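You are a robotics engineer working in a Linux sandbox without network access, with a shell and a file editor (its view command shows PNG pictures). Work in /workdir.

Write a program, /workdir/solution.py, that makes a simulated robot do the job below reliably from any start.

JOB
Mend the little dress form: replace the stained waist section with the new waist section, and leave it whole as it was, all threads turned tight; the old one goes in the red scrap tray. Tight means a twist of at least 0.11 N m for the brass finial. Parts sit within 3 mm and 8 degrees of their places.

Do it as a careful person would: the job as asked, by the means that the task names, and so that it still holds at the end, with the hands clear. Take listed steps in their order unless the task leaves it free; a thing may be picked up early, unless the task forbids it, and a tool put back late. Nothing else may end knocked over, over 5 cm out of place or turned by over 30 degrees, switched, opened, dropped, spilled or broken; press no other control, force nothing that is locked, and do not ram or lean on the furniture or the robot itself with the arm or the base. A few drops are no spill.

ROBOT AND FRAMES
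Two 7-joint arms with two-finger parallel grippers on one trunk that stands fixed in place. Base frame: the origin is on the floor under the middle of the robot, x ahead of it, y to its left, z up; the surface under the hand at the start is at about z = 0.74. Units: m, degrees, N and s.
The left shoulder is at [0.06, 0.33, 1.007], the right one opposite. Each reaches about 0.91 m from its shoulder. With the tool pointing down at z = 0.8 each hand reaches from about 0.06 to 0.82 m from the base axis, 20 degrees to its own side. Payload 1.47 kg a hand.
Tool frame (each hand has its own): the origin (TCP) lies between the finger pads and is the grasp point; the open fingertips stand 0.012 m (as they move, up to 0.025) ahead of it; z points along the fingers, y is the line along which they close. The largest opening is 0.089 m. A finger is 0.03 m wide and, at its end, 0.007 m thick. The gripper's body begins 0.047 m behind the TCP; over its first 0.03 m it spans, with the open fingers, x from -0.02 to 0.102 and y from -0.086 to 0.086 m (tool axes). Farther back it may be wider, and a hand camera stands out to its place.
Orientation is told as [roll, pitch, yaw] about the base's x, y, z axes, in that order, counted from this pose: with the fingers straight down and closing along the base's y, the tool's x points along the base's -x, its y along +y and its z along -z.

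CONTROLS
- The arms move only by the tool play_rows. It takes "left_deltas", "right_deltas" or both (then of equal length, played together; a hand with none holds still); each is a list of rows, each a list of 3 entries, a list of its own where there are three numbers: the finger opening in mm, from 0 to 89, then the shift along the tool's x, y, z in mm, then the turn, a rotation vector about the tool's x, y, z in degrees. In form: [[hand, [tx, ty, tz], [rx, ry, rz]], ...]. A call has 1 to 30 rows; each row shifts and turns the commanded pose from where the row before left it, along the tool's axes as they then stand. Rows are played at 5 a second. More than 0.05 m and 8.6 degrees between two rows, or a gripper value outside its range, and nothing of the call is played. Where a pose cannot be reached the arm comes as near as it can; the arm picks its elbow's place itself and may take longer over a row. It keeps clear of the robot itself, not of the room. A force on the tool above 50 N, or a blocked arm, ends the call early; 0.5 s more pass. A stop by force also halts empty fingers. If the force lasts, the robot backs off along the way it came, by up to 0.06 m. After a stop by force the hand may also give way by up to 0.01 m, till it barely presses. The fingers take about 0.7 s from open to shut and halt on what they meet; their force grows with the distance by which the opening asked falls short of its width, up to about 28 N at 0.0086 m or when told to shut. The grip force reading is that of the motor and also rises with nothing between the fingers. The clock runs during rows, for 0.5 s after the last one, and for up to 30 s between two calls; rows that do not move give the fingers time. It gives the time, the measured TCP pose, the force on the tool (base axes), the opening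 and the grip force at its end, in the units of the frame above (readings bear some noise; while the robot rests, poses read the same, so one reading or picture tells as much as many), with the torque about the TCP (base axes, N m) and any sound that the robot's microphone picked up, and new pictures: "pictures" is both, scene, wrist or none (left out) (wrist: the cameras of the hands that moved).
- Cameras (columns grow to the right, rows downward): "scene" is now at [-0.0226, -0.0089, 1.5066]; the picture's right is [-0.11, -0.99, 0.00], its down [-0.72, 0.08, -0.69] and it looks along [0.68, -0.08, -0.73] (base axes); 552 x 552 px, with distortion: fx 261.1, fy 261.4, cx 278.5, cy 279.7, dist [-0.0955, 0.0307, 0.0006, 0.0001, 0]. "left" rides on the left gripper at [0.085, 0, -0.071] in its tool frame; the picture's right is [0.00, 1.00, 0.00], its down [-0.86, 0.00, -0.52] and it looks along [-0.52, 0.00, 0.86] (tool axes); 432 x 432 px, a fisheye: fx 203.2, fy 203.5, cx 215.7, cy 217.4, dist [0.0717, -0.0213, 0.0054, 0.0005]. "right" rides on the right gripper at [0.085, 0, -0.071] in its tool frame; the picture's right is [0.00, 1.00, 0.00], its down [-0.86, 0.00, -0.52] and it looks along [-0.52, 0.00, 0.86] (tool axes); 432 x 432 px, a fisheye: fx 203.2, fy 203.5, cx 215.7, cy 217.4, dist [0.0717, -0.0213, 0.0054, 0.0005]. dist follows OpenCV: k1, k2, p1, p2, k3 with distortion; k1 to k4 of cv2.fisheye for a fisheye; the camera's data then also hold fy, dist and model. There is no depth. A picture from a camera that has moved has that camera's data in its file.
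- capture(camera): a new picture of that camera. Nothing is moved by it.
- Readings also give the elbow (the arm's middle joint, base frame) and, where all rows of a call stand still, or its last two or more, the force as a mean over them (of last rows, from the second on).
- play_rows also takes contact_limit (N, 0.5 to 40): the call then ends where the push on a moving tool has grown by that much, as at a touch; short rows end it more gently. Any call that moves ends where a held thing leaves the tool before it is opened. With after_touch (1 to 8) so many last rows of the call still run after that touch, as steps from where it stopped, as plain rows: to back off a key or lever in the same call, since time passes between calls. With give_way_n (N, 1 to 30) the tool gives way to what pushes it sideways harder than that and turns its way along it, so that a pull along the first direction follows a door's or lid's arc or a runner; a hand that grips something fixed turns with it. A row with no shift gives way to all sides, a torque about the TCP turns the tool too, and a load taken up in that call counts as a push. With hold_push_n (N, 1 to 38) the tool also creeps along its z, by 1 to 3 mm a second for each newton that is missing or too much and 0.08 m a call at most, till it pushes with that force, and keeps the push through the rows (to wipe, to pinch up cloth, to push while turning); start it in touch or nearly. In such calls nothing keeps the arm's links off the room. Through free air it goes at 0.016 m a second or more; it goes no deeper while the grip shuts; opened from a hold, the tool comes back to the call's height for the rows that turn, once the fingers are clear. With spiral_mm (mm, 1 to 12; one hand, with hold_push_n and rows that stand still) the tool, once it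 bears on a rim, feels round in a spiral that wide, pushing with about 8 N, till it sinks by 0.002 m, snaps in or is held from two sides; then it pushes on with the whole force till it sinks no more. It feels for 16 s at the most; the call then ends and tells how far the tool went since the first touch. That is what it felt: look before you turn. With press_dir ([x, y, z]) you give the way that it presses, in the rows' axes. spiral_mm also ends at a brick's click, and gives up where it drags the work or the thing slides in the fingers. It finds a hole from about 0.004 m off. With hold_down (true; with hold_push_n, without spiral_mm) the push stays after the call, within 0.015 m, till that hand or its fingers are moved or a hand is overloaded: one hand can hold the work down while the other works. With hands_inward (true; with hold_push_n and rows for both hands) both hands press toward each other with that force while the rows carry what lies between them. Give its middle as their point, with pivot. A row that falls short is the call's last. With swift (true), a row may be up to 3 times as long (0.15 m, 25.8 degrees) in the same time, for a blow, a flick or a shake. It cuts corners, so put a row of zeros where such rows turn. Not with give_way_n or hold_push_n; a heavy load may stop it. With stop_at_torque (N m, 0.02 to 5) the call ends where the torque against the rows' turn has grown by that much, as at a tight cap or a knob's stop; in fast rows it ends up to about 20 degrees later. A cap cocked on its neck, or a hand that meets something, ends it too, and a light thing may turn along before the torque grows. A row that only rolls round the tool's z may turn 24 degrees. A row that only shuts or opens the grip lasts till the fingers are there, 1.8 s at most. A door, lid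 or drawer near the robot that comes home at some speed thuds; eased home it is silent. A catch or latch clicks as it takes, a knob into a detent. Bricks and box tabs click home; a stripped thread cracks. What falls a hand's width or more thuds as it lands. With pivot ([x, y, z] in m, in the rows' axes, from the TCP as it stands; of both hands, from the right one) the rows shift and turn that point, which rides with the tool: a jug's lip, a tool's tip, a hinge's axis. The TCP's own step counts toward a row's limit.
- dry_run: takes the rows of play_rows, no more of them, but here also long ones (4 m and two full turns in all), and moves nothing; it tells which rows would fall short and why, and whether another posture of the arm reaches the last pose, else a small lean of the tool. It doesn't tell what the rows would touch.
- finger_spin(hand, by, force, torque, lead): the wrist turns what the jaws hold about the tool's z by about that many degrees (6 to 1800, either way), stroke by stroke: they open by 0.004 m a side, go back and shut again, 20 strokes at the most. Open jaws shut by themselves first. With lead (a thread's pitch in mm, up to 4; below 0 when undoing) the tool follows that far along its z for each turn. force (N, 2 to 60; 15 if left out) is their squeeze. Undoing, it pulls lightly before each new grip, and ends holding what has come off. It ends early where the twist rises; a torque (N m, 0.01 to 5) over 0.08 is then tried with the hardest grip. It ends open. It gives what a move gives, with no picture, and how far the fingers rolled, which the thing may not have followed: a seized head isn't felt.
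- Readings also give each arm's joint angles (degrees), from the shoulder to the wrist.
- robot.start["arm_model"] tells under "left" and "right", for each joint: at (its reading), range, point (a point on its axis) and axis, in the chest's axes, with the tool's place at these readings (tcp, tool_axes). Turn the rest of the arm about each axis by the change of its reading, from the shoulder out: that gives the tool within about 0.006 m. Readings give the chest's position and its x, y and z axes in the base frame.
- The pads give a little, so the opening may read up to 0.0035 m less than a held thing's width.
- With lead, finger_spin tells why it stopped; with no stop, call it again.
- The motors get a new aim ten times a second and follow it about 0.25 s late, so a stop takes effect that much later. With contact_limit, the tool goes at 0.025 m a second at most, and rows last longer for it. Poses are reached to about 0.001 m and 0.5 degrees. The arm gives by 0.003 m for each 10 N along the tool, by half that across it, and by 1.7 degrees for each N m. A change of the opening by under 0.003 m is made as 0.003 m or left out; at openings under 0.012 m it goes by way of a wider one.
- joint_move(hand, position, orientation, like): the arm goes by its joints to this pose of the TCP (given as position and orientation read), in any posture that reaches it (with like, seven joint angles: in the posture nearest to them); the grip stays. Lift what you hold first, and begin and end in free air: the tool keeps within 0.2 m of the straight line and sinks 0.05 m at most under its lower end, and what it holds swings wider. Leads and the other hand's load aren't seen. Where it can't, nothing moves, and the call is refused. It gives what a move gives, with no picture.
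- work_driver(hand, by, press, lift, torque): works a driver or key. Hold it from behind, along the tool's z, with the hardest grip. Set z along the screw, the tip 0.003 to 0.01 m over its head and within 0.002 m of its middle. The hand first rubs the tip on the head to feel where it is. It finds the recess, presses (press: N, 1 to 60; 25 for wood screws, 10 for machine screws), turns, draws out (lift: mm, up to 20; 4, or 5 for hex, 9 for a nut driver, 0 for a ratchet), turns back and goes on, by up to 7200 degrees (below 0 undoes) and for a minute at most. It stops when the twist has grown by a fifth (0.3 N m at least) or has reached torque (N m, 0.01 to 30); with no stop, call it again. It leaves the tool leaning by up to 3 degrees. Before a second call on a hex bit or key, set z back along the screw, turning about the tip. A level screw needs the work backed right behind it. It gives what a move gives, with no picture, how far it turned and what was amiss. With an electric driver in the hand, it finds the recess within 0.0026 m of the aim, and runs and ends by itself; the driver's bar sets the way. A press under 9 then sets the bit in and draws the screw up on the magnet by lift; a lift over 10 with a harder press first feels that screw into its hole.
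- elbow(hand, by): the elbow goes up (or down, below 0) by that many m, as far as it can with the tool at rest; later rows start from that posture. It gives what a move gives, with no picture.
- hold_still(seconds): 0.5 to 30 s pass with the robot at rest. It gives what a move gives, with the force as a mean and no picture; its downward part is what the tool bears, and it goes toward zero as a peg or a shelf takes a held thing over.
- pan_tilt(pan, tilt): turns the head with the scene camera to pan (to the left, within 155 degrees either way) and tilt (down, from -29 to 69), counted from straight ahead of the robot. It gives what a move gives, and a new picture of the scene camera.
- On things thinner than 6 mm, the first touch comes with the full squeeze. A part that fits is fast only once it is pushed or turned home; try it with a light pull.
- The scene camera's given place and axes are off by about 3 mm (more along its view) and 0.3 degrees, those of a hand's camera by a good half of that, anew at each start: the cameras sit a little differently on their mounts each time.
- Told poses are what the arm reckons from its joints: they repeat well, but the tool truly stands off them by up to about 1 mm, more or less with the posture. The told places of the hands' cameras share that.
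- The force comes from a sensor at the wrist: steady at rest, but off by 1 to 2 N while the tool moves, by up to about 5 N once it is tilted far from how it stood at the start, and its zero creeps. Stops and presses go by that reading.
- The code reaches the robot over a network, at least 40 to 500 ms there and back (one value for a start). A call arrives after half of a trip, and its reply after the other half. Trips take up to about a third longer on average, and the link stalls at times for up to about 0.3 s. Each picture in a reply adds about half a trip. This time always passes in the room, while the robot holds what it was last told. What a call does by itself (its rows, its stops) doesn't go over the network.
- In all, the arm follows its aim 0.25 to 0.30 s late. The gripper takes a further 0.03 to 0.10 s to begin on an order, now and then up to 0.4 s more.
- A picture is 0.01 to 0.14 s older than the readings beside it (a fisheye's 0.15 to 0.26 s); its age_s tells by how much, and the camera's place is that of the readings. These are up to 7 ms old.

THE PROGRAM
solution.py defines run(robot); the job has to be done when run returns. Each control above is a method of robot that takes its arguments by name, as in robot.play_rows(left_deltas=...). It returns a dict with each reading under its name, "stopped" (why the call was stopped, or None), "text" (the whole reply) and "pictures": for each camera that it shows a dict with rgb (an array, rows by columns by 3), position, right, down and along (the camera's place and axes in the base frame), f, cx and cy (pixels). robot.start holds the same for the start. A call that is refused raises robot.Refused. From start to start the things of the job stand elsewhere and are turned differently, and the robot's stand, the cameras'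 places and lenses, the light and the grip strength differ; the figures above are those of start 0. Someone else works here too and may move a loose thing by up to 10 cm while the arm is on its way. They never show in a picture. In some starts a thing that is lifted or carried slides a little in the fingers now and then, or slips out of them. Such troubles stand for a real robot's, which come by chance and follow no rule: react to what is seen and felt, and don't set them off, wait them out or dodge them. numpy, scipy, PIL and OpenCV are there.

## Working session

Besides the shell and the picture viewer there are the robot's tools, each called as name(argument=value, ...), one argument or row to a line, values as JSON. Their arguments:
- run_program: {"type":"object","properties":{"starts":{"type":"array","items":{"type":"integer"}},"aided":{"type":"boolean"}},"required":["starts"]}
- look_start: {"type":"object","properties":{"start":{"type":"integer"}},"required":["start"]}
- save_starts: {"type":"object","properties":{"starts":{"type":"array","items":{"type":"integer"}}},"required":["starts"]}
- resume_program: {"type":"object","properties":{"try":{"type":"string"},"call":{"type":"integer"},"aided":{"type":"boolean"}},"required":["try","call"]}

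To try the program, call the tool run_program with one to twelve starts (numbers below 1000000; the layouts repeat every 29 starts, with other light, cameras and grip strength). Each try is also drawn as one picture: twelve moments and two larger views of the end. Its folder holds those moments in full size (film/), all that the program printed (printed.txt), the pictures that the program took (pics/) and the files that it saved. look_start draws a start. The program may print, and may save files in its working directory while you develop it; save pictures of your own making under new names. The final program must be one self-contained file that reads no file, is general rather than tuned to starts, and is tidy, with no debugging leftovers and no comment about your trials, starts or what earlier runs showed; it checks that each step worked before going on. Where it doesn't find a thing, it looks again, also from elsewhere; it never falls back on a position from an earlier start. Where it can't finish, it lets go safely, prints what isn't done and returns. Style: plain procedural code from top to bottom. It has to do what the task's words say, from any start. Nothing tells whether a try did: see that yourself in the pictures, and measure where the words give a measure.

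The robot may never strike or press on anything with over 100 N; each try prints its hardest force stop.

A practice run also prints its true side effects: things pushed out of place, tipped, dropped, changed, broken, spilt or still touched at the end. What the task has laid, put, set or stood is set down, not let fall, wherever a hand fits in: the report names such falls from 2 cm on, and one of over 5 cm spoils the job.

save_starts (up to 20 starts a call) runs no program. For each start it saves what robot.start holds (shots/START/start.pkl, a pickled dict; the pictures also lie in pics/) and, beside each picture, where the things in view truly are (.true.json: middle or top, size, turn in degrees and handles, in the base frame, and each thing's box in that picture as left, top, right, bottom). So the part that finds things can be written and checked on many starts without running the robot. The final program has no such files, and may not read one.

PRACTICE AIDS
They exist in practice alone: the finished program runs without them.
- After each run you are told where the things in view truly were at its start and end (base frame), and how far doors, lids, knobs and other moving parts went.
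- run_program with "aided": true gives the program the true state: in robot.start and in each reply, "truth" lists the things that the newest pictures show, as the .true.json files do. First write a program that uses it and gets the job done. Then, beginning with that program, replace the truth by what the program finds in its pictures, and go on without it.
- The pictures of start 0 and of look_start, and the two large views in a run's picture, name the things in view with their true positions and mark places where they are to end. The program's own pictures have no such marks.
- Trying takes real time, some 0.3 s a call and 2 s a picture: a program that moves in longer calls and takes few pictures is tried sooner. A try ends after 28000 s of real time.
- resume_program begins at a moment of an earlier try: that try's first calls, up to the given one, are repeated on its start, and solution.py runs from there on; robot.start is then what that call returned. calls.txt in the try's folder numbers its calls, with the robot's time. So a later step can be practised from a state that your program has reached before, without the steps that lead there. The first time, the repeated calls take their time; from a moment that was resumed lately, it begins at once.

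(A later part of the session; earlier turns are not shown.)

run_program(
  starts=[29,30,31,33,34,40,41,44,35,39,45,46],
)

```text
start 29: the program ran to its end; ended at 931 s after 492 calls; force stops 0; side effects: none; picture: runs/035_start29/film.png
truly, at the start (base frame, m): dress form foot middle [0.585, 0.008, 0.86], turned -95.0 degrees; seat section middle [0.588, 0.008, 0.806], turned -95.0 degrees; hip section middle [0.588, 0.008, 0.828], turned -95.0 degrees; new waist section middle [0.553, 0.171, 0.755], turned -96.0 degrees; rib section middle [0.583, 0.008, 0.872], turned -95.0 degrees; bust section middle [0.581, 0.008, 0.894], turned -95.0 degrees; chest section middle [0.582, 0.008, 0.916], turned -95.0 degrees; shoulder section middle [0.586, 0.008, 0.938], turned -95.0 degrees; neck block middle [0.586, 0.008, 0.959], turned -95.0 degrees; brass finial middle [0.585, 0.008, 0.986], turned -95.0 degrees; stained waist section middle [0.586, 0.008, 0.85], turned -95.0 degrees; red scrap tray top [0.483, -0.154, 0.744], turned -91.0 degrees
truly, at the end (base frame, m): dress form foot middle [0.585, 0.008, 0.86], turned -95.0 degrees; seat section middle [0.587, 0.008, 0.806], turned -95.0 degrees; hip section middle [0.587, 0.008, 0.828], turned -95.0 degrees; new waist section middle [0.585, 0.008, 0.85], turned -95.0 degrees; rib section middle [0.582, 0.008, 0.872], turned -94.0 degrees; bust section middle [0.58, 0.008, 0.894], turned -94.0 degrees; chest section middle [0.581, 0.008, 0.916], turned -93.0 degrees; shoulder section middle [0.585, 0.008, 0.938], turned -93.0 degrees; neck block middle [0.585, 0.008, 0.959], turned -91.0 degrees; brass finial middle [0.585, 0.008, 0.986], turned -82.0 degrees; stained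 waist section middle [0.482, -0.152, 0.755], turned -95.0 degrees; red scrap tray top [0.483, -0.154, 0.744], turned -91.0 degrees
The dress form is mended; its finial bore a twist of 0.26 N m.

start 30: the program ran to its end; ended at 813 s after 497 calls; force stops 0; side effects: none; picture: runs/035_start30/film.png
truly, at the start (base frame, m): dress form foot middle [0.559, 0.029, 0.86], turned -111.0 degrees; seat section middle [0.562, 0.028, 0.806], turned -111.0 degrees; hip section middle [0.562, 0.028, 0.828], turned -111.0 degrees; new waist section middle [0.575, 0.193, 0.755], turned -89.0 degrees; rib section middle [0.557, 0.03, 0.872], turned -111.0 degrees; bust section middle [0.555, 0.031, 0.894], turned -111.0 degrees; chest section middle [0.556, 0.03, 0.916], turned -111.0 degrees; shoulder section middle [0.56, 0.029, 0.938], turned -111.0 degrees; neck block middle [0.559, 0.029, 0.959], turned -111.0 degrees; brass finial middle [0.559, 0.029, 0.986], turned -111.0 degrees; stained waist section middle [0.56, 0.029, 0.85], turned -111.0 degrees; red scrap tray top [0.482, -0.175, 0.744], turned -105.0 degrees
truly, at the end (base frame, m): dress form foot middle [0.559, 0.029, 0.86], turned -110.0 degrees; seat section middle [0.562, 0.028, 0.806], turned -110.0 degrees; hip section middle [0.562, 0.028, 0.828], turned -110.0 degrees; new waist section middle [0.56, 0.028, 0.85], turned -109.0 degrees; rib section middle [0.557, 0.029, 0.872], turned -110.0 degrees; bust section middle [0.555, 0.03, 0.894], turned -110.0 degrees; chest section middle [0.556, 0.03, 0.916], turned -109.0 degrees; shoulder section middle [0.56, 0.028, 0.938], turned -109.0 degrees; neck block middle [0.56, 0.028, 0.959], turned -110.0 degrees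; brass finial middle [0.559, 0.029, 0.986], turned -99.0 degrees; stained waist section middle [0.477, -0.179, 0.755], turned -109.0 degrees; red scrap tray top [0.482, -0.175, 0.744], turned -105.0 degrees
The dress form is mended; its finial bore a twist of 0.30 N m.

start 31: the program ran to its end; ended at 791 s after 501 calls; force stops 0; side effects: none; picture: runs/035_start31/film.png
truly, at the start (base frame, m): dress form foot middle [0.471, -0.019, 0.86], turned -79.0 degrees; seat section middle [0.473, -0.019, 0.806], turned -79.0 degrees; hip section middle [0.473, -0.019, 0.828], turned -79.0 degrees; new waist section middle [0.562, 0.165, 0.755], turned -91.0 degrees; rib section middle [0.468, -0.02, 0.872], turned -79.0 degrees; bust section middle [0.466, -0.02, 0.894], turned -79.0 degrees; chest section middle [0.467, -0.02, 0.916], turned -79.0 degrees; shoulder section middle [0.471, -0.019, 0.938], turned -79.0 degrees; neck block middle [0.471, -0.019, 0.959], turned -79.0 degrees; brass finial middle [0.471, -0.019, 0.986], turned -79.0 degrees; stained waist section middle [0.471, -0.019, 0.85], turned -79.0 degrees; red scrap tray top [0.523, -0.198, 0.744], turned -104.0 degrees
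truly, at the end (base frame, m): dress form foot middle [0.471, -0.019, 0.86], turned -79.0 degrees; seat section middle [0.473, -0.019, 0.806], turned -79.0 degrees; hip section middle [0.473, -0.019, 0.828], turned -79.0 degrees; new waist section middle [0.471, -0.02, 0.85], turned -79.0 degrees; rib section middle [0.468, -0.02, 0.872], turned -79.0 degrees; bust section middle [0.467, -0.02, 0.894], turned -79.0 degrees; chest section middle [0.467, -0.02, 0.916], turned -79.0 degrees; shoulder section middle [0.471, -0.019, 0.938], turned -79.0 degrees; neck block middle [0.471, -0.019, 0.959], turned -83.0 degrees; brass finial middle [0.471, -0.019, 0.986], turned -72.0 degrees; stained waist section middle [0.521, -0.196, 0.755], turned -30.0 degrees; red scrap tray top [0.523, -0.199, 0.744], turned -104.0 degrees
The dress form is mended; its finial bore a twist of 0.24 N m.

start 33: the program ran to its end; ended at 891 s after 516 calls; force stops 0; side effects: none; picture: runs/035_start33/film.png
truly, at the start (base frame, m): dress form foot middle [0.618, 0.129, 0.86], turned -100.0 degrees; seat section middle [0.62, 0.128, 0.806], turned -100.0 degrees; hip section middle [0.62, 0.128, 0.828], turned -100.0 degrees; new waist section middle [0.567, 0.309, 0.755], turned -89.0 degrees; rib section middle [0.615, 0.129, 0.872], turned -100.0 degrees; bust section middle [0.613, 0.129, 0.894], turned -100.0 degrees; chest section middle [0.614, 0.129, 0.916], turned -100.0 degrees; shoulder section middle [0.618, 0.128, 0.938], turned -100.0 degrees; neck block middle [0.618, 0.129, 0.959], turned -100.0 degrees; brass finial middle [0.618, 0.129, 0.986], turned -100.0 degrees; stained waist section middle [0.618, 0.129, 0.85], turned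 -100.0 degrees; red scrap tray top [0.56, -0.048, 0.744], turned -79.0 degrees; green spares tray middle [0.567, 0.309, 0.746], turned -89.0 degrees
truly, at the end (base frame, m): dress form foot middle [0.617, 0.128, 0.86], turned -99.0 degrees; seat section middle [0.619, 0.127, 0.806], turned -100.0 degrees; hip section middle [0.619, 0.127, 0.828], turned -100.0 degrees; new waist section middle [0.617, 0.128, 0.85], turned -99.0 degrees; rib section middle [0.614, 0.128, 0.872], turned -97.0 degrees; bust section middle [0.613, 0.128, 0.894], turned -98.0 degrees; chest section middle [0.614, 0.128, 0.916], turned -97.0 degrees; shoulder section middle [0.618, 0.128, 0.938], turned -96.0 degrees; neck block middle [0.617, 0.128, 0.959], turned -94.0 degrees; brass finial middle [0.617, 0.128, 0.986], turned -82.0 degrees; stained waist section middle [0.555, -0.045, 0.755], turned -123.0 degrees; red scrap tray top [0.56, -0.048, 0.744], turned -79.0 degrees
The dress form is mended; its finial bore a twist of 0.22 N m.

start 34: the program ran to its end; ended at 1021 s after 541 calls; force stops 0; side effects: none; picture: runs/035_start34/film.png
truly, at the start (base frame, m): dress form foot middle [0.519, 0.14, 0.86], turned -101.0 degrees; seat section middle [0.522, 0.14, 0.806], turned -101.0 degrees; hip section middle [0.522, 0.14, 0.828], turned -101.0 degrees; new waist section middle [0.581, 0.3, 0.755], turned -91.0 degrees; rib section middle [0.517, 0.14, 0.872], turned -101.0 degrees; bust section middle [0.515, 0.141, 0.894], turned -101.0 degrees; chest section middle [0.516, 0.141, 0.916], turned -101.0 degrees; shoulder section middle [0.52, 0.14, 0.938], turned -101.0 degrees; neck block middle [0.519, 0.14, 0.959], turned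 -101.0 degrees; brass finial middle [0.519, 0.14, 0.986], turned -101.0 degrees; stained waist section middle [0.52, 0.14, 0.85], turned -101.0 degrees; red scrap tray top [0.618, -0.043, 0.744], turned -76.0 degrees; red scrap tray middle [0.618, -0.043, 0.752], turned -76.0 degrees
truly, at the end (base frame, m): dress form foot middle [0.52, 0.138, 0.86], turned -97.0 degrees; seat section middle [0.522, 0.138, 0.806], turned -98.0 degrees; hip section middle [0.522, 0.138, 0.828], turned -98.0 degrees; new waist section middle [0.52, 0.138, 0.85], turned -98.0 degrees; rib section middle [0.517, 0.138, 0.872], turned -97.0 degrees; bust section middle [0.515, 0.139, 0.894], turned -97.0 degrees; chest section middle [0.516, 0.139, 0.916], turned -98.0 degrees; shoulder section middle [0.52, 0.138, 0.938], turned -97.0 degrees; neck block middle [0.52, 0.138, 0.959], turned -95.0 degrees; brass finial middle [0.52, 0.138, 0.986], turned -90.0 degrees; stained waist section middle [0.614, -0.041, 0.755], turned -124.0 degrees; red scrap tray top [0.619, -0.042, 0.744], turned -76.0 degrees
597 SLIP bust r[0.3895 0.0499 
597 RECOVER bust [0.3895 0.049
The dress form is mended; its finial bore a twist of 0.23 N m.

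start 40: the program ran to its end; ended at 1174 s after 634 calls; force stops 0; side effects: none; picture: runs/035_start40/film.png
truly, at the start (base frame, m): dress form foot middle [0.665, -0.023, 0.86], turned -74.0 degrees; seat section middle [0.668, -0.022, 0.806], turned -74.0 degrees; hip section middle [0.667, -0.022, 0.828], turned -74.0 degrees; new waist section middle [0.58, 0.143, 0.755], turned -86.0 degrees; rib section middle [0.663, -0.024, 0.872], turned -74.0 degrees; bust section middle [0.661, -0.024, 0.894], turned -74.0 degrees; chest section middle [0.662, -0.024, 0.916], turned -74.0 degrees; shoulder section middle [0.666, -0.023, 0.938], turned -74.0 degrees; neck block middle [0.665, -0.023, 0.959], turned -74.0 degrees; brass finial middle [0.665, -0.023, 0.986], turned -74.0 degrees; stained waist section middle [0.666, -0.023, 0.85], turned -74.0 degrees; red scrap tray top [0.486, -0.202, 0.744], turned -109.0 degrees
truly, at the end (base frame, m): dress form foot middle [0.667, -0.022, 0.86], turned -72.0 degrees; seat section middle [0.669, -0.022, 0.806], turned -73.0 degrees; hip section middle [0.669, -0.022, 0.828], turned -73.0 degrees; new waist section middle [0.667, -0.023, 0.85], turned -72.0 degrees; rib section middle [0.664, -0.023, 0.872], turned -71.0 degrees; bust section middle [0.662, -0.024, 0.894], turned -70.0 degrees; chest section middle [0.663, -0.023, 0.916], turned -71.0 degrees; shoulder section middle [0.667, -0.022, 0.938], turned -72.0 degrees; neck block middle [0.667, -0.022, 0.959], turned -71.0 degrees; brass finial middle [0.667, -0.022, 0.986], turned -17.0 degrees; stained waist section middle [0.487, -0.2, 0.755], turned -43.0 degrees; red scrap tray top [0.486, -0.203, 0.744],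 turned -109.0 degrees
The dress form is mended; its finial bore a twist of 0.26 N m.

start 41: the program ran to its end; ended at 806 s after 491 calls; force stops 0; side effects: none; picture: runs/035_start41/film.png
truly, at the start (base frame, m): dress form foot middle [0.646, 0.121, 0.86], turned -52.0 degrees; seat section middle [0.648, 0.123, 0.806], turned -53.0 degrees; hip section middle [0.648, 0.123, 0.828], turned -53.0 degrees; new waist section middle [0.539, 0.312, 0.755], turned -84.0 degrees; rib section middle [0.644, 0.12, 0.872], turned -53.0 degrees; bust section middle [0.642, 0.119, 0.894], turned -53.0 degrees; chest section middle [0.643, 0.119, 0.916], turned -53.0 degrees; shoulder section middle [0.646, 0.122, 0.938], turned -53.0 degrees; neck block middle [0.646, 0.121, 0.959], turned -53.0 degrees; brass finial middle [0.646, 0.121, 0.986], turned -52.0 degrees; stained waist section middle [0.646, 0.122, 0.85], turned -53.0 degrees; red scrap tray top [0.571, -0.056, 0.744], turned -90.0 degrees; red scrap tray middle [0.571, -0.056, 0.752], turned -90.0 degrees
truly, at the end (base frame, m): dress form foot middle [0.646, 0.121, 0.86], turned -54.0 degrees; seat section middle [0.648, 0.123, 0.806], turned -54.0 degrees; hip section middle [0.648, 0.123, 0.828], turned -54.0 degrees; new waist section middle [0.647, 0.121, 0.85], turned -53.0 degrees; rib section middle [0.645, 0.119, 0.872], turned -54.0 degrees; bust section middle [0.643, 0.118, 0.894], turned -54.0 degrees; chest section middle [0.643, 0.119, 0.916], turned -54.0 degrees; shoulder section middle [0.647, 0.121, 0.938], turned -54.0 degrees; neck block middle [0.647, 0.121, 0.959], turned -55.0 degrees; brass finial middle [0.646, 0.121, 0.986], turned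 -45.0 degrees; stained waist section middle [0.571, -0.056, 0.755], turned -31.0 degrees; red scrap tray top [0.572, -0.056, 0.744], turned -90.0 degrees
370 SHORT (([0.3678, 0.1788, 1
370 UNWIND l[0.367  0.1801 1.1
The dress form is mended; its finial bore a twist of 0.25 N m.

start 44: the program ran to its end; ended at 1120 s after 577 calls; force stops 0; side effects: none; picture: runs/035_start44/film.png
truly, at the start (base frame, m): dress form foot middle [0.72, 0.172, 0.86], turned -112.0 degrees; seat section middle [0.722, 0.171, 0.806], turned -112.0 degrees; hip section middle [0.722, 0.172, 0.828], turned -112.0 degrees; new waist section middle [0.588, 0.337, 0.755], turned -90.0 degrees; rib section middle [0.717, 0.173, 0.872], turned -112.0 degrees; bust section middle [0.716, 0.174, 0.894], turned -112.0 degrees; chest section middle [0.717, 0.174, 0.916], turned -112.0 degrees; shoulder section middle [0.72, 0.172, 0.938], turned -112.0 degrees; neck block middle [0.72, 0.172, 0.959], turned -112.0 degrees; brass finial middle [0.72, 0.172, 0.986], turned -112.0 degrees; stained waist section middle [0.72, 0.172, 0.85], turned -112.0 degrees; red scrap tray top [0.525, 0.049, 0.744], turned -108.0 degrees
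truly, at the end (base frame, m): dress form foot middle [0.719, 0.173, 0.86], turned -112.0 degrees; seat section middle [0.722, 0.172, 0.806], turned -113.0 degrees; hip section middle [0.722, 0.172, 0.828], turned -113.0 degrees; new waist section middle [0.72, 0.172, 0.85], turned -113.0 degrees; rib section middle [0.717, 0.174, 0.872], turned -112.0 degrees; bust section middle [0.715, 0.174, 0.894], turned -112.0 degrees; chest section middle [0.716, 0.174, 0.916], turned -112.0 degrees; shoulder section middle [0.72, 0.173, 0.938], turned -112.0 degrees; neck block middle [0.719, 0.173, 0.959], turned -110.0 degrees; brass finial middle [0.719, 0.173, 0.986], turned -78.0 degrees; stained waist section middle [0.523, 0.049, 0.755], turned -109.0 degrees; red scrap tray top [0.526, 0.05, 0.744], turned -108.0 degrees
The dress form is mended; its finial bore a twist of 0.21 N m.

start 35: the program ran to its end; ended at 886 s after 488 calls; force stops 0; side effects: none; picture: runs/035_start35/film.png
truly, at the start (base frame, m): dress form foot middle [0.634, 0.175, 0.86], turned -132.0 degrees; seat section middle [0.635, 0.173, 0.806], turned -132.0 degrees; hip section middle [0.635, 0.173, 0.828], turned -132.0 degrees; new waist section middle [0.545, 0.349, 0.755], turned -87.0 degrees; rib section middle [0.632, 0.176, 0.872], turned -132.0 degrees; bust section middle [0.63, 0.178, 0.894], turned -132.0 degrees; chest section middle [0.631, 0.177, 0.916], turned -132.0 degrees; shoulder section middle [0.634, 0.174, 0.938], turned -132.0 degrees; neck block middle [0.634, 0.174, 0.959], turned -132.0 degrees; brass finial middle [0.634, 0.175, 0.986], turned -132.0 degrees; stained waist section middle [0.634, 0.174, 0.85], turned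 -132.0 degrees; red scrap tray top [0.572, -0.007, 0.744], turned -86.0 degrees; red scrap tray middle [0.572, -0.007, 0.752], turned -86.0 degrees
truly, at the end (base frame, m): dress form foot middle [0.632, 0.177, 0.86], turned -134.0 degrees; seat section middle [0.633, 0.176, 0.806], turned -134.0 degrees; hip section middle [0.633, 0.176, 0.828], turned -134.0 degrees; new waist section middle [0.632, 0.177, 0.85], turned -134.0 degrees; rib section middle [0.629, 0.179, 0.872], turned -134.0 degrees; bust section middle [0.628, 0.18, 0.894], turned -134.0 degrees; chest section middle [0.629, 0.18, 0.916], turned -133.0 degrees; shoulder section middle [0.632, 0.177, 0.938], turned -133.0 degrees; neck block middle [0.632, 0.177, 0.959], turned -121.0 degrees; brass finial middle [0.632, 0.177, 0.986], turned -124.0 degrees; stained waist section middle [0.565, -0.009, 0.755], turned -125.0 degrees; red scrap tray top [0.572, -0.007, 0.744], turned -86.0 degrees
The dress form is mended; its finial bore a twist of 0.25 N m.

start 39: the program ran to its end; ended at 1017 s after 531 calls; force stops 0; side effects: none; picture: runs/035_start39/film.png
truly, at the start (base frame, m): dress form foot middle [0.584, 0.136, 0.86], turned -94.0 degrees; seat section middle [0.587, 0.136, 0.806], turned -94.0 degrees; hip section middle [0.586, 0.136, 0.828], turned -94.0 degrees; new waist section middle [0.633, 0.311, 0.755], turned -100.0 degrees; rib section middle [0.581, 0.136, 0.872], turned -94.0 degrees; bust section middle [0.579, 0.136, 0.894], turned -94.0 degrees; chest section middle [0.58, 0.136, 0.916], turned -94.0 degrees; shoulder section middle [0.585, 0.136, 0.938], turned -94.0 degrees; neck block middle [0.584, 0.136, 0.959],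 turned -94.0 degrees; brass finial middle [0.584, 0.136, 0.986], turned -94.0 degrees; stained waist section middle [0.584, 0.136, 0.85], turned -94.0 degrees; red scrap tray top [0.624, -0.056, 0.744], turned -88.0 degrees
truly, at the end (base frame, m): dress form foot middle [0.584, 0.136, 0.86], turned -94.0 degrees; seat section middle [0.587, 0.136, 0.806], turned -94.0 degrees; hip section middle [0.587, 0.136, 0.828], turned -94.0 degrees; new waist section middle [0.585, 0.136, 0.85], turned -94.0 degrees; rib section middle [0.581, 0.136, 0.872], turned -93.0 degrees; bust section middle [0.58, 0.136, 0.894], turned -93.0 degrees; chest section middle [0.581, 0.136, 0.916], turned -92.0 degrees; shoulder section middle [0.585, 0.136, 0.938], turned -92.0 degrees; neck block middle [0.585, 0.136, 0.959], turned -90.0 degrees; brass finial middle [0.584, 0.136, 0.986], turned -67.0 degrees; stained waist section middle [0.619, -0.056, 0.755], turned -124.0 degrees; red scrap tray top [0.624, -0.056, 0.744], turned -88.0 degrees
749 SLIP finial r[0.4522 0.121
749 RECOVER finial [0.4522 0.1
The dress form is mended; its finial bore a twist of 0.20 N m.

start 45: the program ran to its end; ended at 936 s after 504 calls; force stops 0; side effects: none; picture: runs/035_start45/film.png
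truly, at the start (base frame, m): dress form foot middle [0.637, 0.109, 0.86], turned -89.0 degrees; seat section middle [0.64, 0.109, 0.806], turned -89.0 degrees; hip section middle [0.64, 0.109, 0.828], turned -89.0 degrees; new waist section middle [0.538, 0.271, 0.755], turned -86.0 degrees; rib section middle [0.635, 0.109, 0.872], turned -89.0 degrees; bust section middle [0.633, 0.109, 0.894], turned -89.0 degrees; chest section middle [0.634, 0.109, 0.916], turned -89.0 degrees; shoulder section middle [0.638, 0.109, 0.938], turned -89.0 degrees; neck block middle [0.637, 0.109, 0.959], turned -89.0 degrees; brass finial middle [0.637, 0.109, 0.986], turned -89.0 degrees; stained waist section middle [0.638, 0.109, 0.85], turned -89.0 degrees; red scrap tray top [0.549, -0.049, 0.744], turned -93.0 degrees
truly, at the end (base frame, m): dress form foot middle [0.637, 0.11, 0.86], turned -88.0 degrees; seat section middle [0.64, 0.11, 0.806], turned -89.0 degrees; hip section middle [0.639, 0.11, 0.828], turned -89.0 degrees; new waist section middle [0.638, 0.11, 0.85], turned -89.0 degrees; rib section middle [0.635, 0.11, 0.872], turned -88.0 degrees; bust section middle [0.632, 0.11, 0.894], turned -88.0 degrees; chest section middle [0.634, 0.11, 0.916], turned -87.0 degrees; shoulder section middle [0.638, 0.11, 0.938], turned -90.0 degrees; neck block middle [0.638, 0.11, 0.959], turned -88.0 degrees; brass finial middle [0.637, 0.11, 0.986], turned -100.0 degrees; stained waist section middle [0.551, -0.048, 0.755], turned -46.0 degrees; red scrap tray top [0.55, -0.049, 0.744], turned -93.0 degrees
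The dress form is mended; its finial bore a twist of 0.21 N m.

start 46: the program ran to its end; ended at 404 s after 249 calls; force stops 0; side effects: none; picture: runs/035_start46/film.png
truly, at the start (base frame, m): dress form foot middle [0.662, 0.176, 0.86], turned -80.0 degrees; seat section middle [0.664, 0.176, 0.806], turned -80.0 degrees; hip section middle [0.664, 0.176, 0.828], turned -80.0 degrees; new waist section middle [0.533, 0.365, 0.755], turned -91.0 degrees; rib section middle [0.659, 0.175, 0.872], turned -80.0 degrees; bust section middle [0.657, 0.175, 0.894], turned -80.0 degrees; chest section middle [0.658, 0.175, 0.916], turned -80.0 degrees; shoulder section middle [0.662, 0.176, 0.938], turned -80.0 degrees; neck block middle [0.662, 0.176, 0.959], turned -80.0 degrees; brass finial middle [0.662, 0.176, 0.986], turned -80.0 degrees; stained waist section middle [0.662, 0.176, 0.85], turned -80.0 degrees; red scrap tray top [0.499, 0.026, 0.744], turned -79.0 degrees; green spares tray middle [0.533, 0.365, 0.746], turned -91.0 degrees; red scrap tray middle [0.499, 0.026, 0.752], turned -79.0 degrees
truly, at the end (base frame, m): dress form foot middle [0.662, 0.176, 0.86], turned -80.0 degrees; seat section middle [0.664, 0.176, 0.806], turned -80.0 degrees; hip section middle [0.664, 0.176, 0.828], turned -80.0 degrees; new waist section middle [0.338, 0.204, 0.751], turned -90.0 degrees; rib section middle [0.337, 0.11, 0.751], turned -90.0 degrees; bust section middle [0.337, 0.011, 0.751], turned -90.0 degrees; chest section middle [0.336, -0.095, 0.751], turned -90.0 degrees; shoulder section middle [0.336, -0.205, 0.751], turned -90.0 degrees; neck block middle [0.336, -0.29, 0.75], turned -90.0 degrees; brass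 finial middle [0.336, -0.36, 0.757], turned -61.0 degrees; stained waist section middle [0.498, 0.025, 0.755], turned -75.0 degrees; red scrap tray top [0.5, 0.025, 0.744], turned -79.0 degrees
394 SHORT (([0.3375, 0.2041, 1
394 UNWIND l[0.3385 0.2039 1.1
Not finished: it found no way there; nothing moved. On the post: nothing.
396 SHORT (([0.3385, 0.2043, 1
396 UNWIND l[0.3385 0.2045 1.1
```

```bash
cd /workdir; for s in 29 30 31 33 34 40 41 44 35 39 45; do echo -n "$s: "; grep -E "strokes|tighten|tray check" runs/035_start$s/log.txt | cut -c1-150 | tr '\n' ' '; echo; done; echo; tail -32 runs/035_start46/log.txt | cut -c1-240; grep -B3 -A14 SLIP runs/035_start39/log.txt | cut -c1-200
```

```text
29: 24 strokes 0 120 -31.54889806552867 890 tighten [0.   0.1  0.13 0.17 0.26] l[0.5859 0.0078 0.9975] -15/0 F[-1.1, -1.1, 3.2] M[0.13, -0.12, 0.28] g27.5 925 tray check [ 0.4831 -0.1512  0.7422] yaw -93 up 1.00 q0.76  
30: 21 strokes 0 120 -31.284031479389682 780 tighten [0.   0.07 0.11 0.09 0.16 0.2  0.3 ] l[0.5599 0.0288 0.9973] -27/0 F[0.1, 0.1, 2.7] M[0.05, 0.12, 0.3] g27.2 808 tray check [ 0.4722 -0.1792  0.7428] yaw -109 up 1.00 q0.75  
31: 26 strokes 0 120 37.44431500578015 765 tighten [0.   0.1  0.1  0.16 0.1  0.01 0.18 0.24] r[ 0.4709 -0.0196  0.9971] 36/-0 F[-1.6, -0.3, 4.0] M[-0.06, -0.12, 0.23] g27.3 786 tray check [ 0.5157 -0.1996  0.7432] yaw -33 up 1.00 q0.64  
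33: 23 strokes 0 120 -19.856089085067644 855 tighten [0.   0.01 0.11 0.13 0.19 0.22] l[0.6175 0.1277 0.9961] -9/0 F[0.2, -0.4, 2.9] M[-0.01, 0.02, 0.19] g27.3 885 tray check [ 0.5529 -0.0444  0.7446] yaw -121 up 1.00 q0.78  
34: 25 strokes 0 120 -22.350962178644924 983 tighten [0.   0.06 0.08 0.13 0.15 0.19 0.23] l[0.5193 0.1385 0.9978] -18/0 F[-1.9, 1.8, 2.7] M[-0.16, 0.01, 0.23] g27.3 1015 tray check [ 0.6103 -0.0393  0.7425] yaw -127 up 1.00 q0.56  
40: 32 strokes 20 55 26.9065479464137 1141 tighten [0.   0.09 0.13 0.18 0.15 0.06 0.06 0.11 0.26] r[ 0.6664 -0.0226  0.9999] 19/20 F[-1.1, -2.0, 3.6] M[0.15, 0.05, 0.32] g27.5 1167 tray check [ 0.4853 -0.2019  0.7425] yaw -46 up 1.00 q0.71  
41: 20 strokes 0 120 -19.831187151735644 773 tighten [0.   0.1  0.11 0.15 0.19 0.25] l[0.6453 0.1207 0.9978] -9/0 F[-0.4, -1.0, 4.3] M[0.04, 0.21, 0.22] g27.7 801 tray check [ 0.5683 -0.0564  0.7444] yaw -30 up 1.00 q0.74  
44: 30 strokes 20 55 -13.476024955203622 1082 tighten [0.   0.21] l[0.719  0.1725 1.0021] 21/20 F[0.0, -0.2, 3.4] M[0.02, -0.01, 0.2] g27.7 1114 tray check [0.5239 0.0458 0.7431] yaw -102 up 1.00 q0.67  
35: 23 strokes 0 120 -15.274085020591725 848 tighten [ 0.    0.08  0.1   0.05 -0.04  0.12  0.13  0.25] l[0.6323 0.1769 0.9971] -17/0 F[-0.8, 2.6, 2.4] M[-0.01, 0.02, 0.25] g27.2 879 tray check [ 0.5607 -0.0095  0.7428] yaw -127 up 1.00 q0.65  
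39: 26 strokes 0 120 -20.267298089987424 976 tighten [0.   0.09 0.1  0.18 0.2  0.17] l[0.5842 0.1353 0.9973] -10/0 F[0.4, -0.3, 3.5] M[-0.2, -0.11, 0.16] g28.0 1010 tray check [ 0.6185 -0.0563  0.7431] yaw -123 up 1.00 q0.63  
45: 21 strokes 0 120 -20.995144130055984 898 tighten [0.   0.12 0.16 0.21] l[0.6372 0.1103 0.9983] 2/0 F[-2.5, 1.3, 3.7] M[-0.03, -0.03, 0.21] g27.2 930 tray check [ 0.5495 -0.05    0.7431] yaw -44 up 1.00 q0.72  

  File "solution.py", line 1304, in run
    bring(robot, name, 'post')
    ~~~~~^^^^^^^^^^^^^^^^^^^^^
  File "solution.py", line 1090, in bring
    take(robot, name)
    ~~~~^^^^^^^^^^^^^
  File "solution.py", line 1004, in take
    if name not in ROUND_PARTS and not inspect(robot, name, PLACE[name]):
                                       ~~~~~~~^^^^^^^^^^^^^^^^^^^^^^^^^^
  File "solution.py", line 730, in inspect
    view = look_at_front(robot, pose)
  File "solution.py", line 721, in look_at_front
    if is_clear(height_map(), hand_points(89), [raised(viewpoint, -0.02)]) and travel(robot, hand, viewpoint):
                                                                               ~~~~~~^^^^^^^^^^^^^^^^^^^^^^^^
  File "solution.py", line 567, in travel
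    rest(robot, hand)
    ~~~~^^^^^^^^^^^^^
  File "solution.py", line 553, in rest
    READING.update(robot.joint_move(hand=hand, position=position.tolist(), orientation=[0, 0, wrap(heading + 180)],
                   ~~~~~~~~~~~~~~~~^^^^^^^^^^^^^^^^^^^^^^^^^^^^^^^^^^^^^^^^^^^^^^^^^^^^^^^^^^^^^^^^^^^^^^^^^^^^^^^^
                                    like=robot.start[hand + '_joint angles']))
                                    ^^^^^^^^^^^^^^^^^^^^^^^^^^^^^^^^^^^^^^^^^
           ~~~~~~~~~~~~^^
Refused: it found no way there; nothing moved

396 SHORT (([0.3385, 0.2043, 1.17  ]), (89.70000000000005), (-0.1)) l[0.3385 0.2045 1.1601] 90/-0 F[0.4, -0.4, 0.2] M[0.08, 0.06, -0.02] g88.9
396 UNWIND l[0.3385 0.2045 1.1601] 90/-0 F[0.4, -0.4, 0.2] M[0.08, 0.06, -0.02] g88.9 [-76.8, 4.9, 107.0, 86.4, 175.4, -95.0, -60.4]
404 END
742 follow finial [0.3684 0.4542 0.7408] yaw -88 up 1.00 q0.78 
744 grip finial r[0.368  0.4445 0.7667] 90/60 F[2.2, -0.2, -1.0] M[0.17, 0.16, 0.28] g27.7
749    TEXT stopped in row 12 (right hand): the held thing left the tool; the commanded pose is now the measured one ['heard: thud']
749 SLIP finial r[0.4522 0.1218 0.9812] 90/60 F[2.2, -0.4, -0.8] M[0.15, 0.17, 0.3] g13.7
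749 RECOVER finial [0.4522 0.1218 0.9812]
756 form [0.5837 0.139  0.795 ] -90.3 q0.68 
756 on post finial {0.975: (0.06), 0.981: (0.04)}
766 search finial [('[0.4384 0.187  0.7388] yaw -89 up 1.00', (0.85))]
770 inspect finial [0.4386 0.1875 0.7392] yaw -89 up 1.00 q0.88 -1 
781 take finial right (([0.4336, 0.1789, 0.7658]), (60.0), 60) None
783 follow finial [0.4383 0.1904 0.7401] yaw -86 up 1.00 q0.89 
788 follow finial [0.4384 0.1891 0.7413] yaw -83 up 1.00 q0.77 
790 grip finial r[0.4331 0.1795 0.7653] 60/60 F[2.4, -0.2, -1.0] M[0.13, 0.13, 0.3] g27.2
796 form [0.5838 0.139  0.795 ] -90.6 q0.77 
796 held finial moved [ 0.9 -1.1  0. ] lean 7.9 q0.83 
799 held finial moved [0.5 1.4 0. ] lean 7.1 q0.89 
803 above finial  r[0.5837 0.1248 1.011 ] 90/60 F[2.4, 0.1, -2.1] M[0.19, 0.19, 0.33] g27.2
804 slide finial 5.7 r[0.5837 0.1251 1.0061] 90/60 F[2.1, 0.0, -0.9] M[0.19, 0.16, 0.3] g27.2
```

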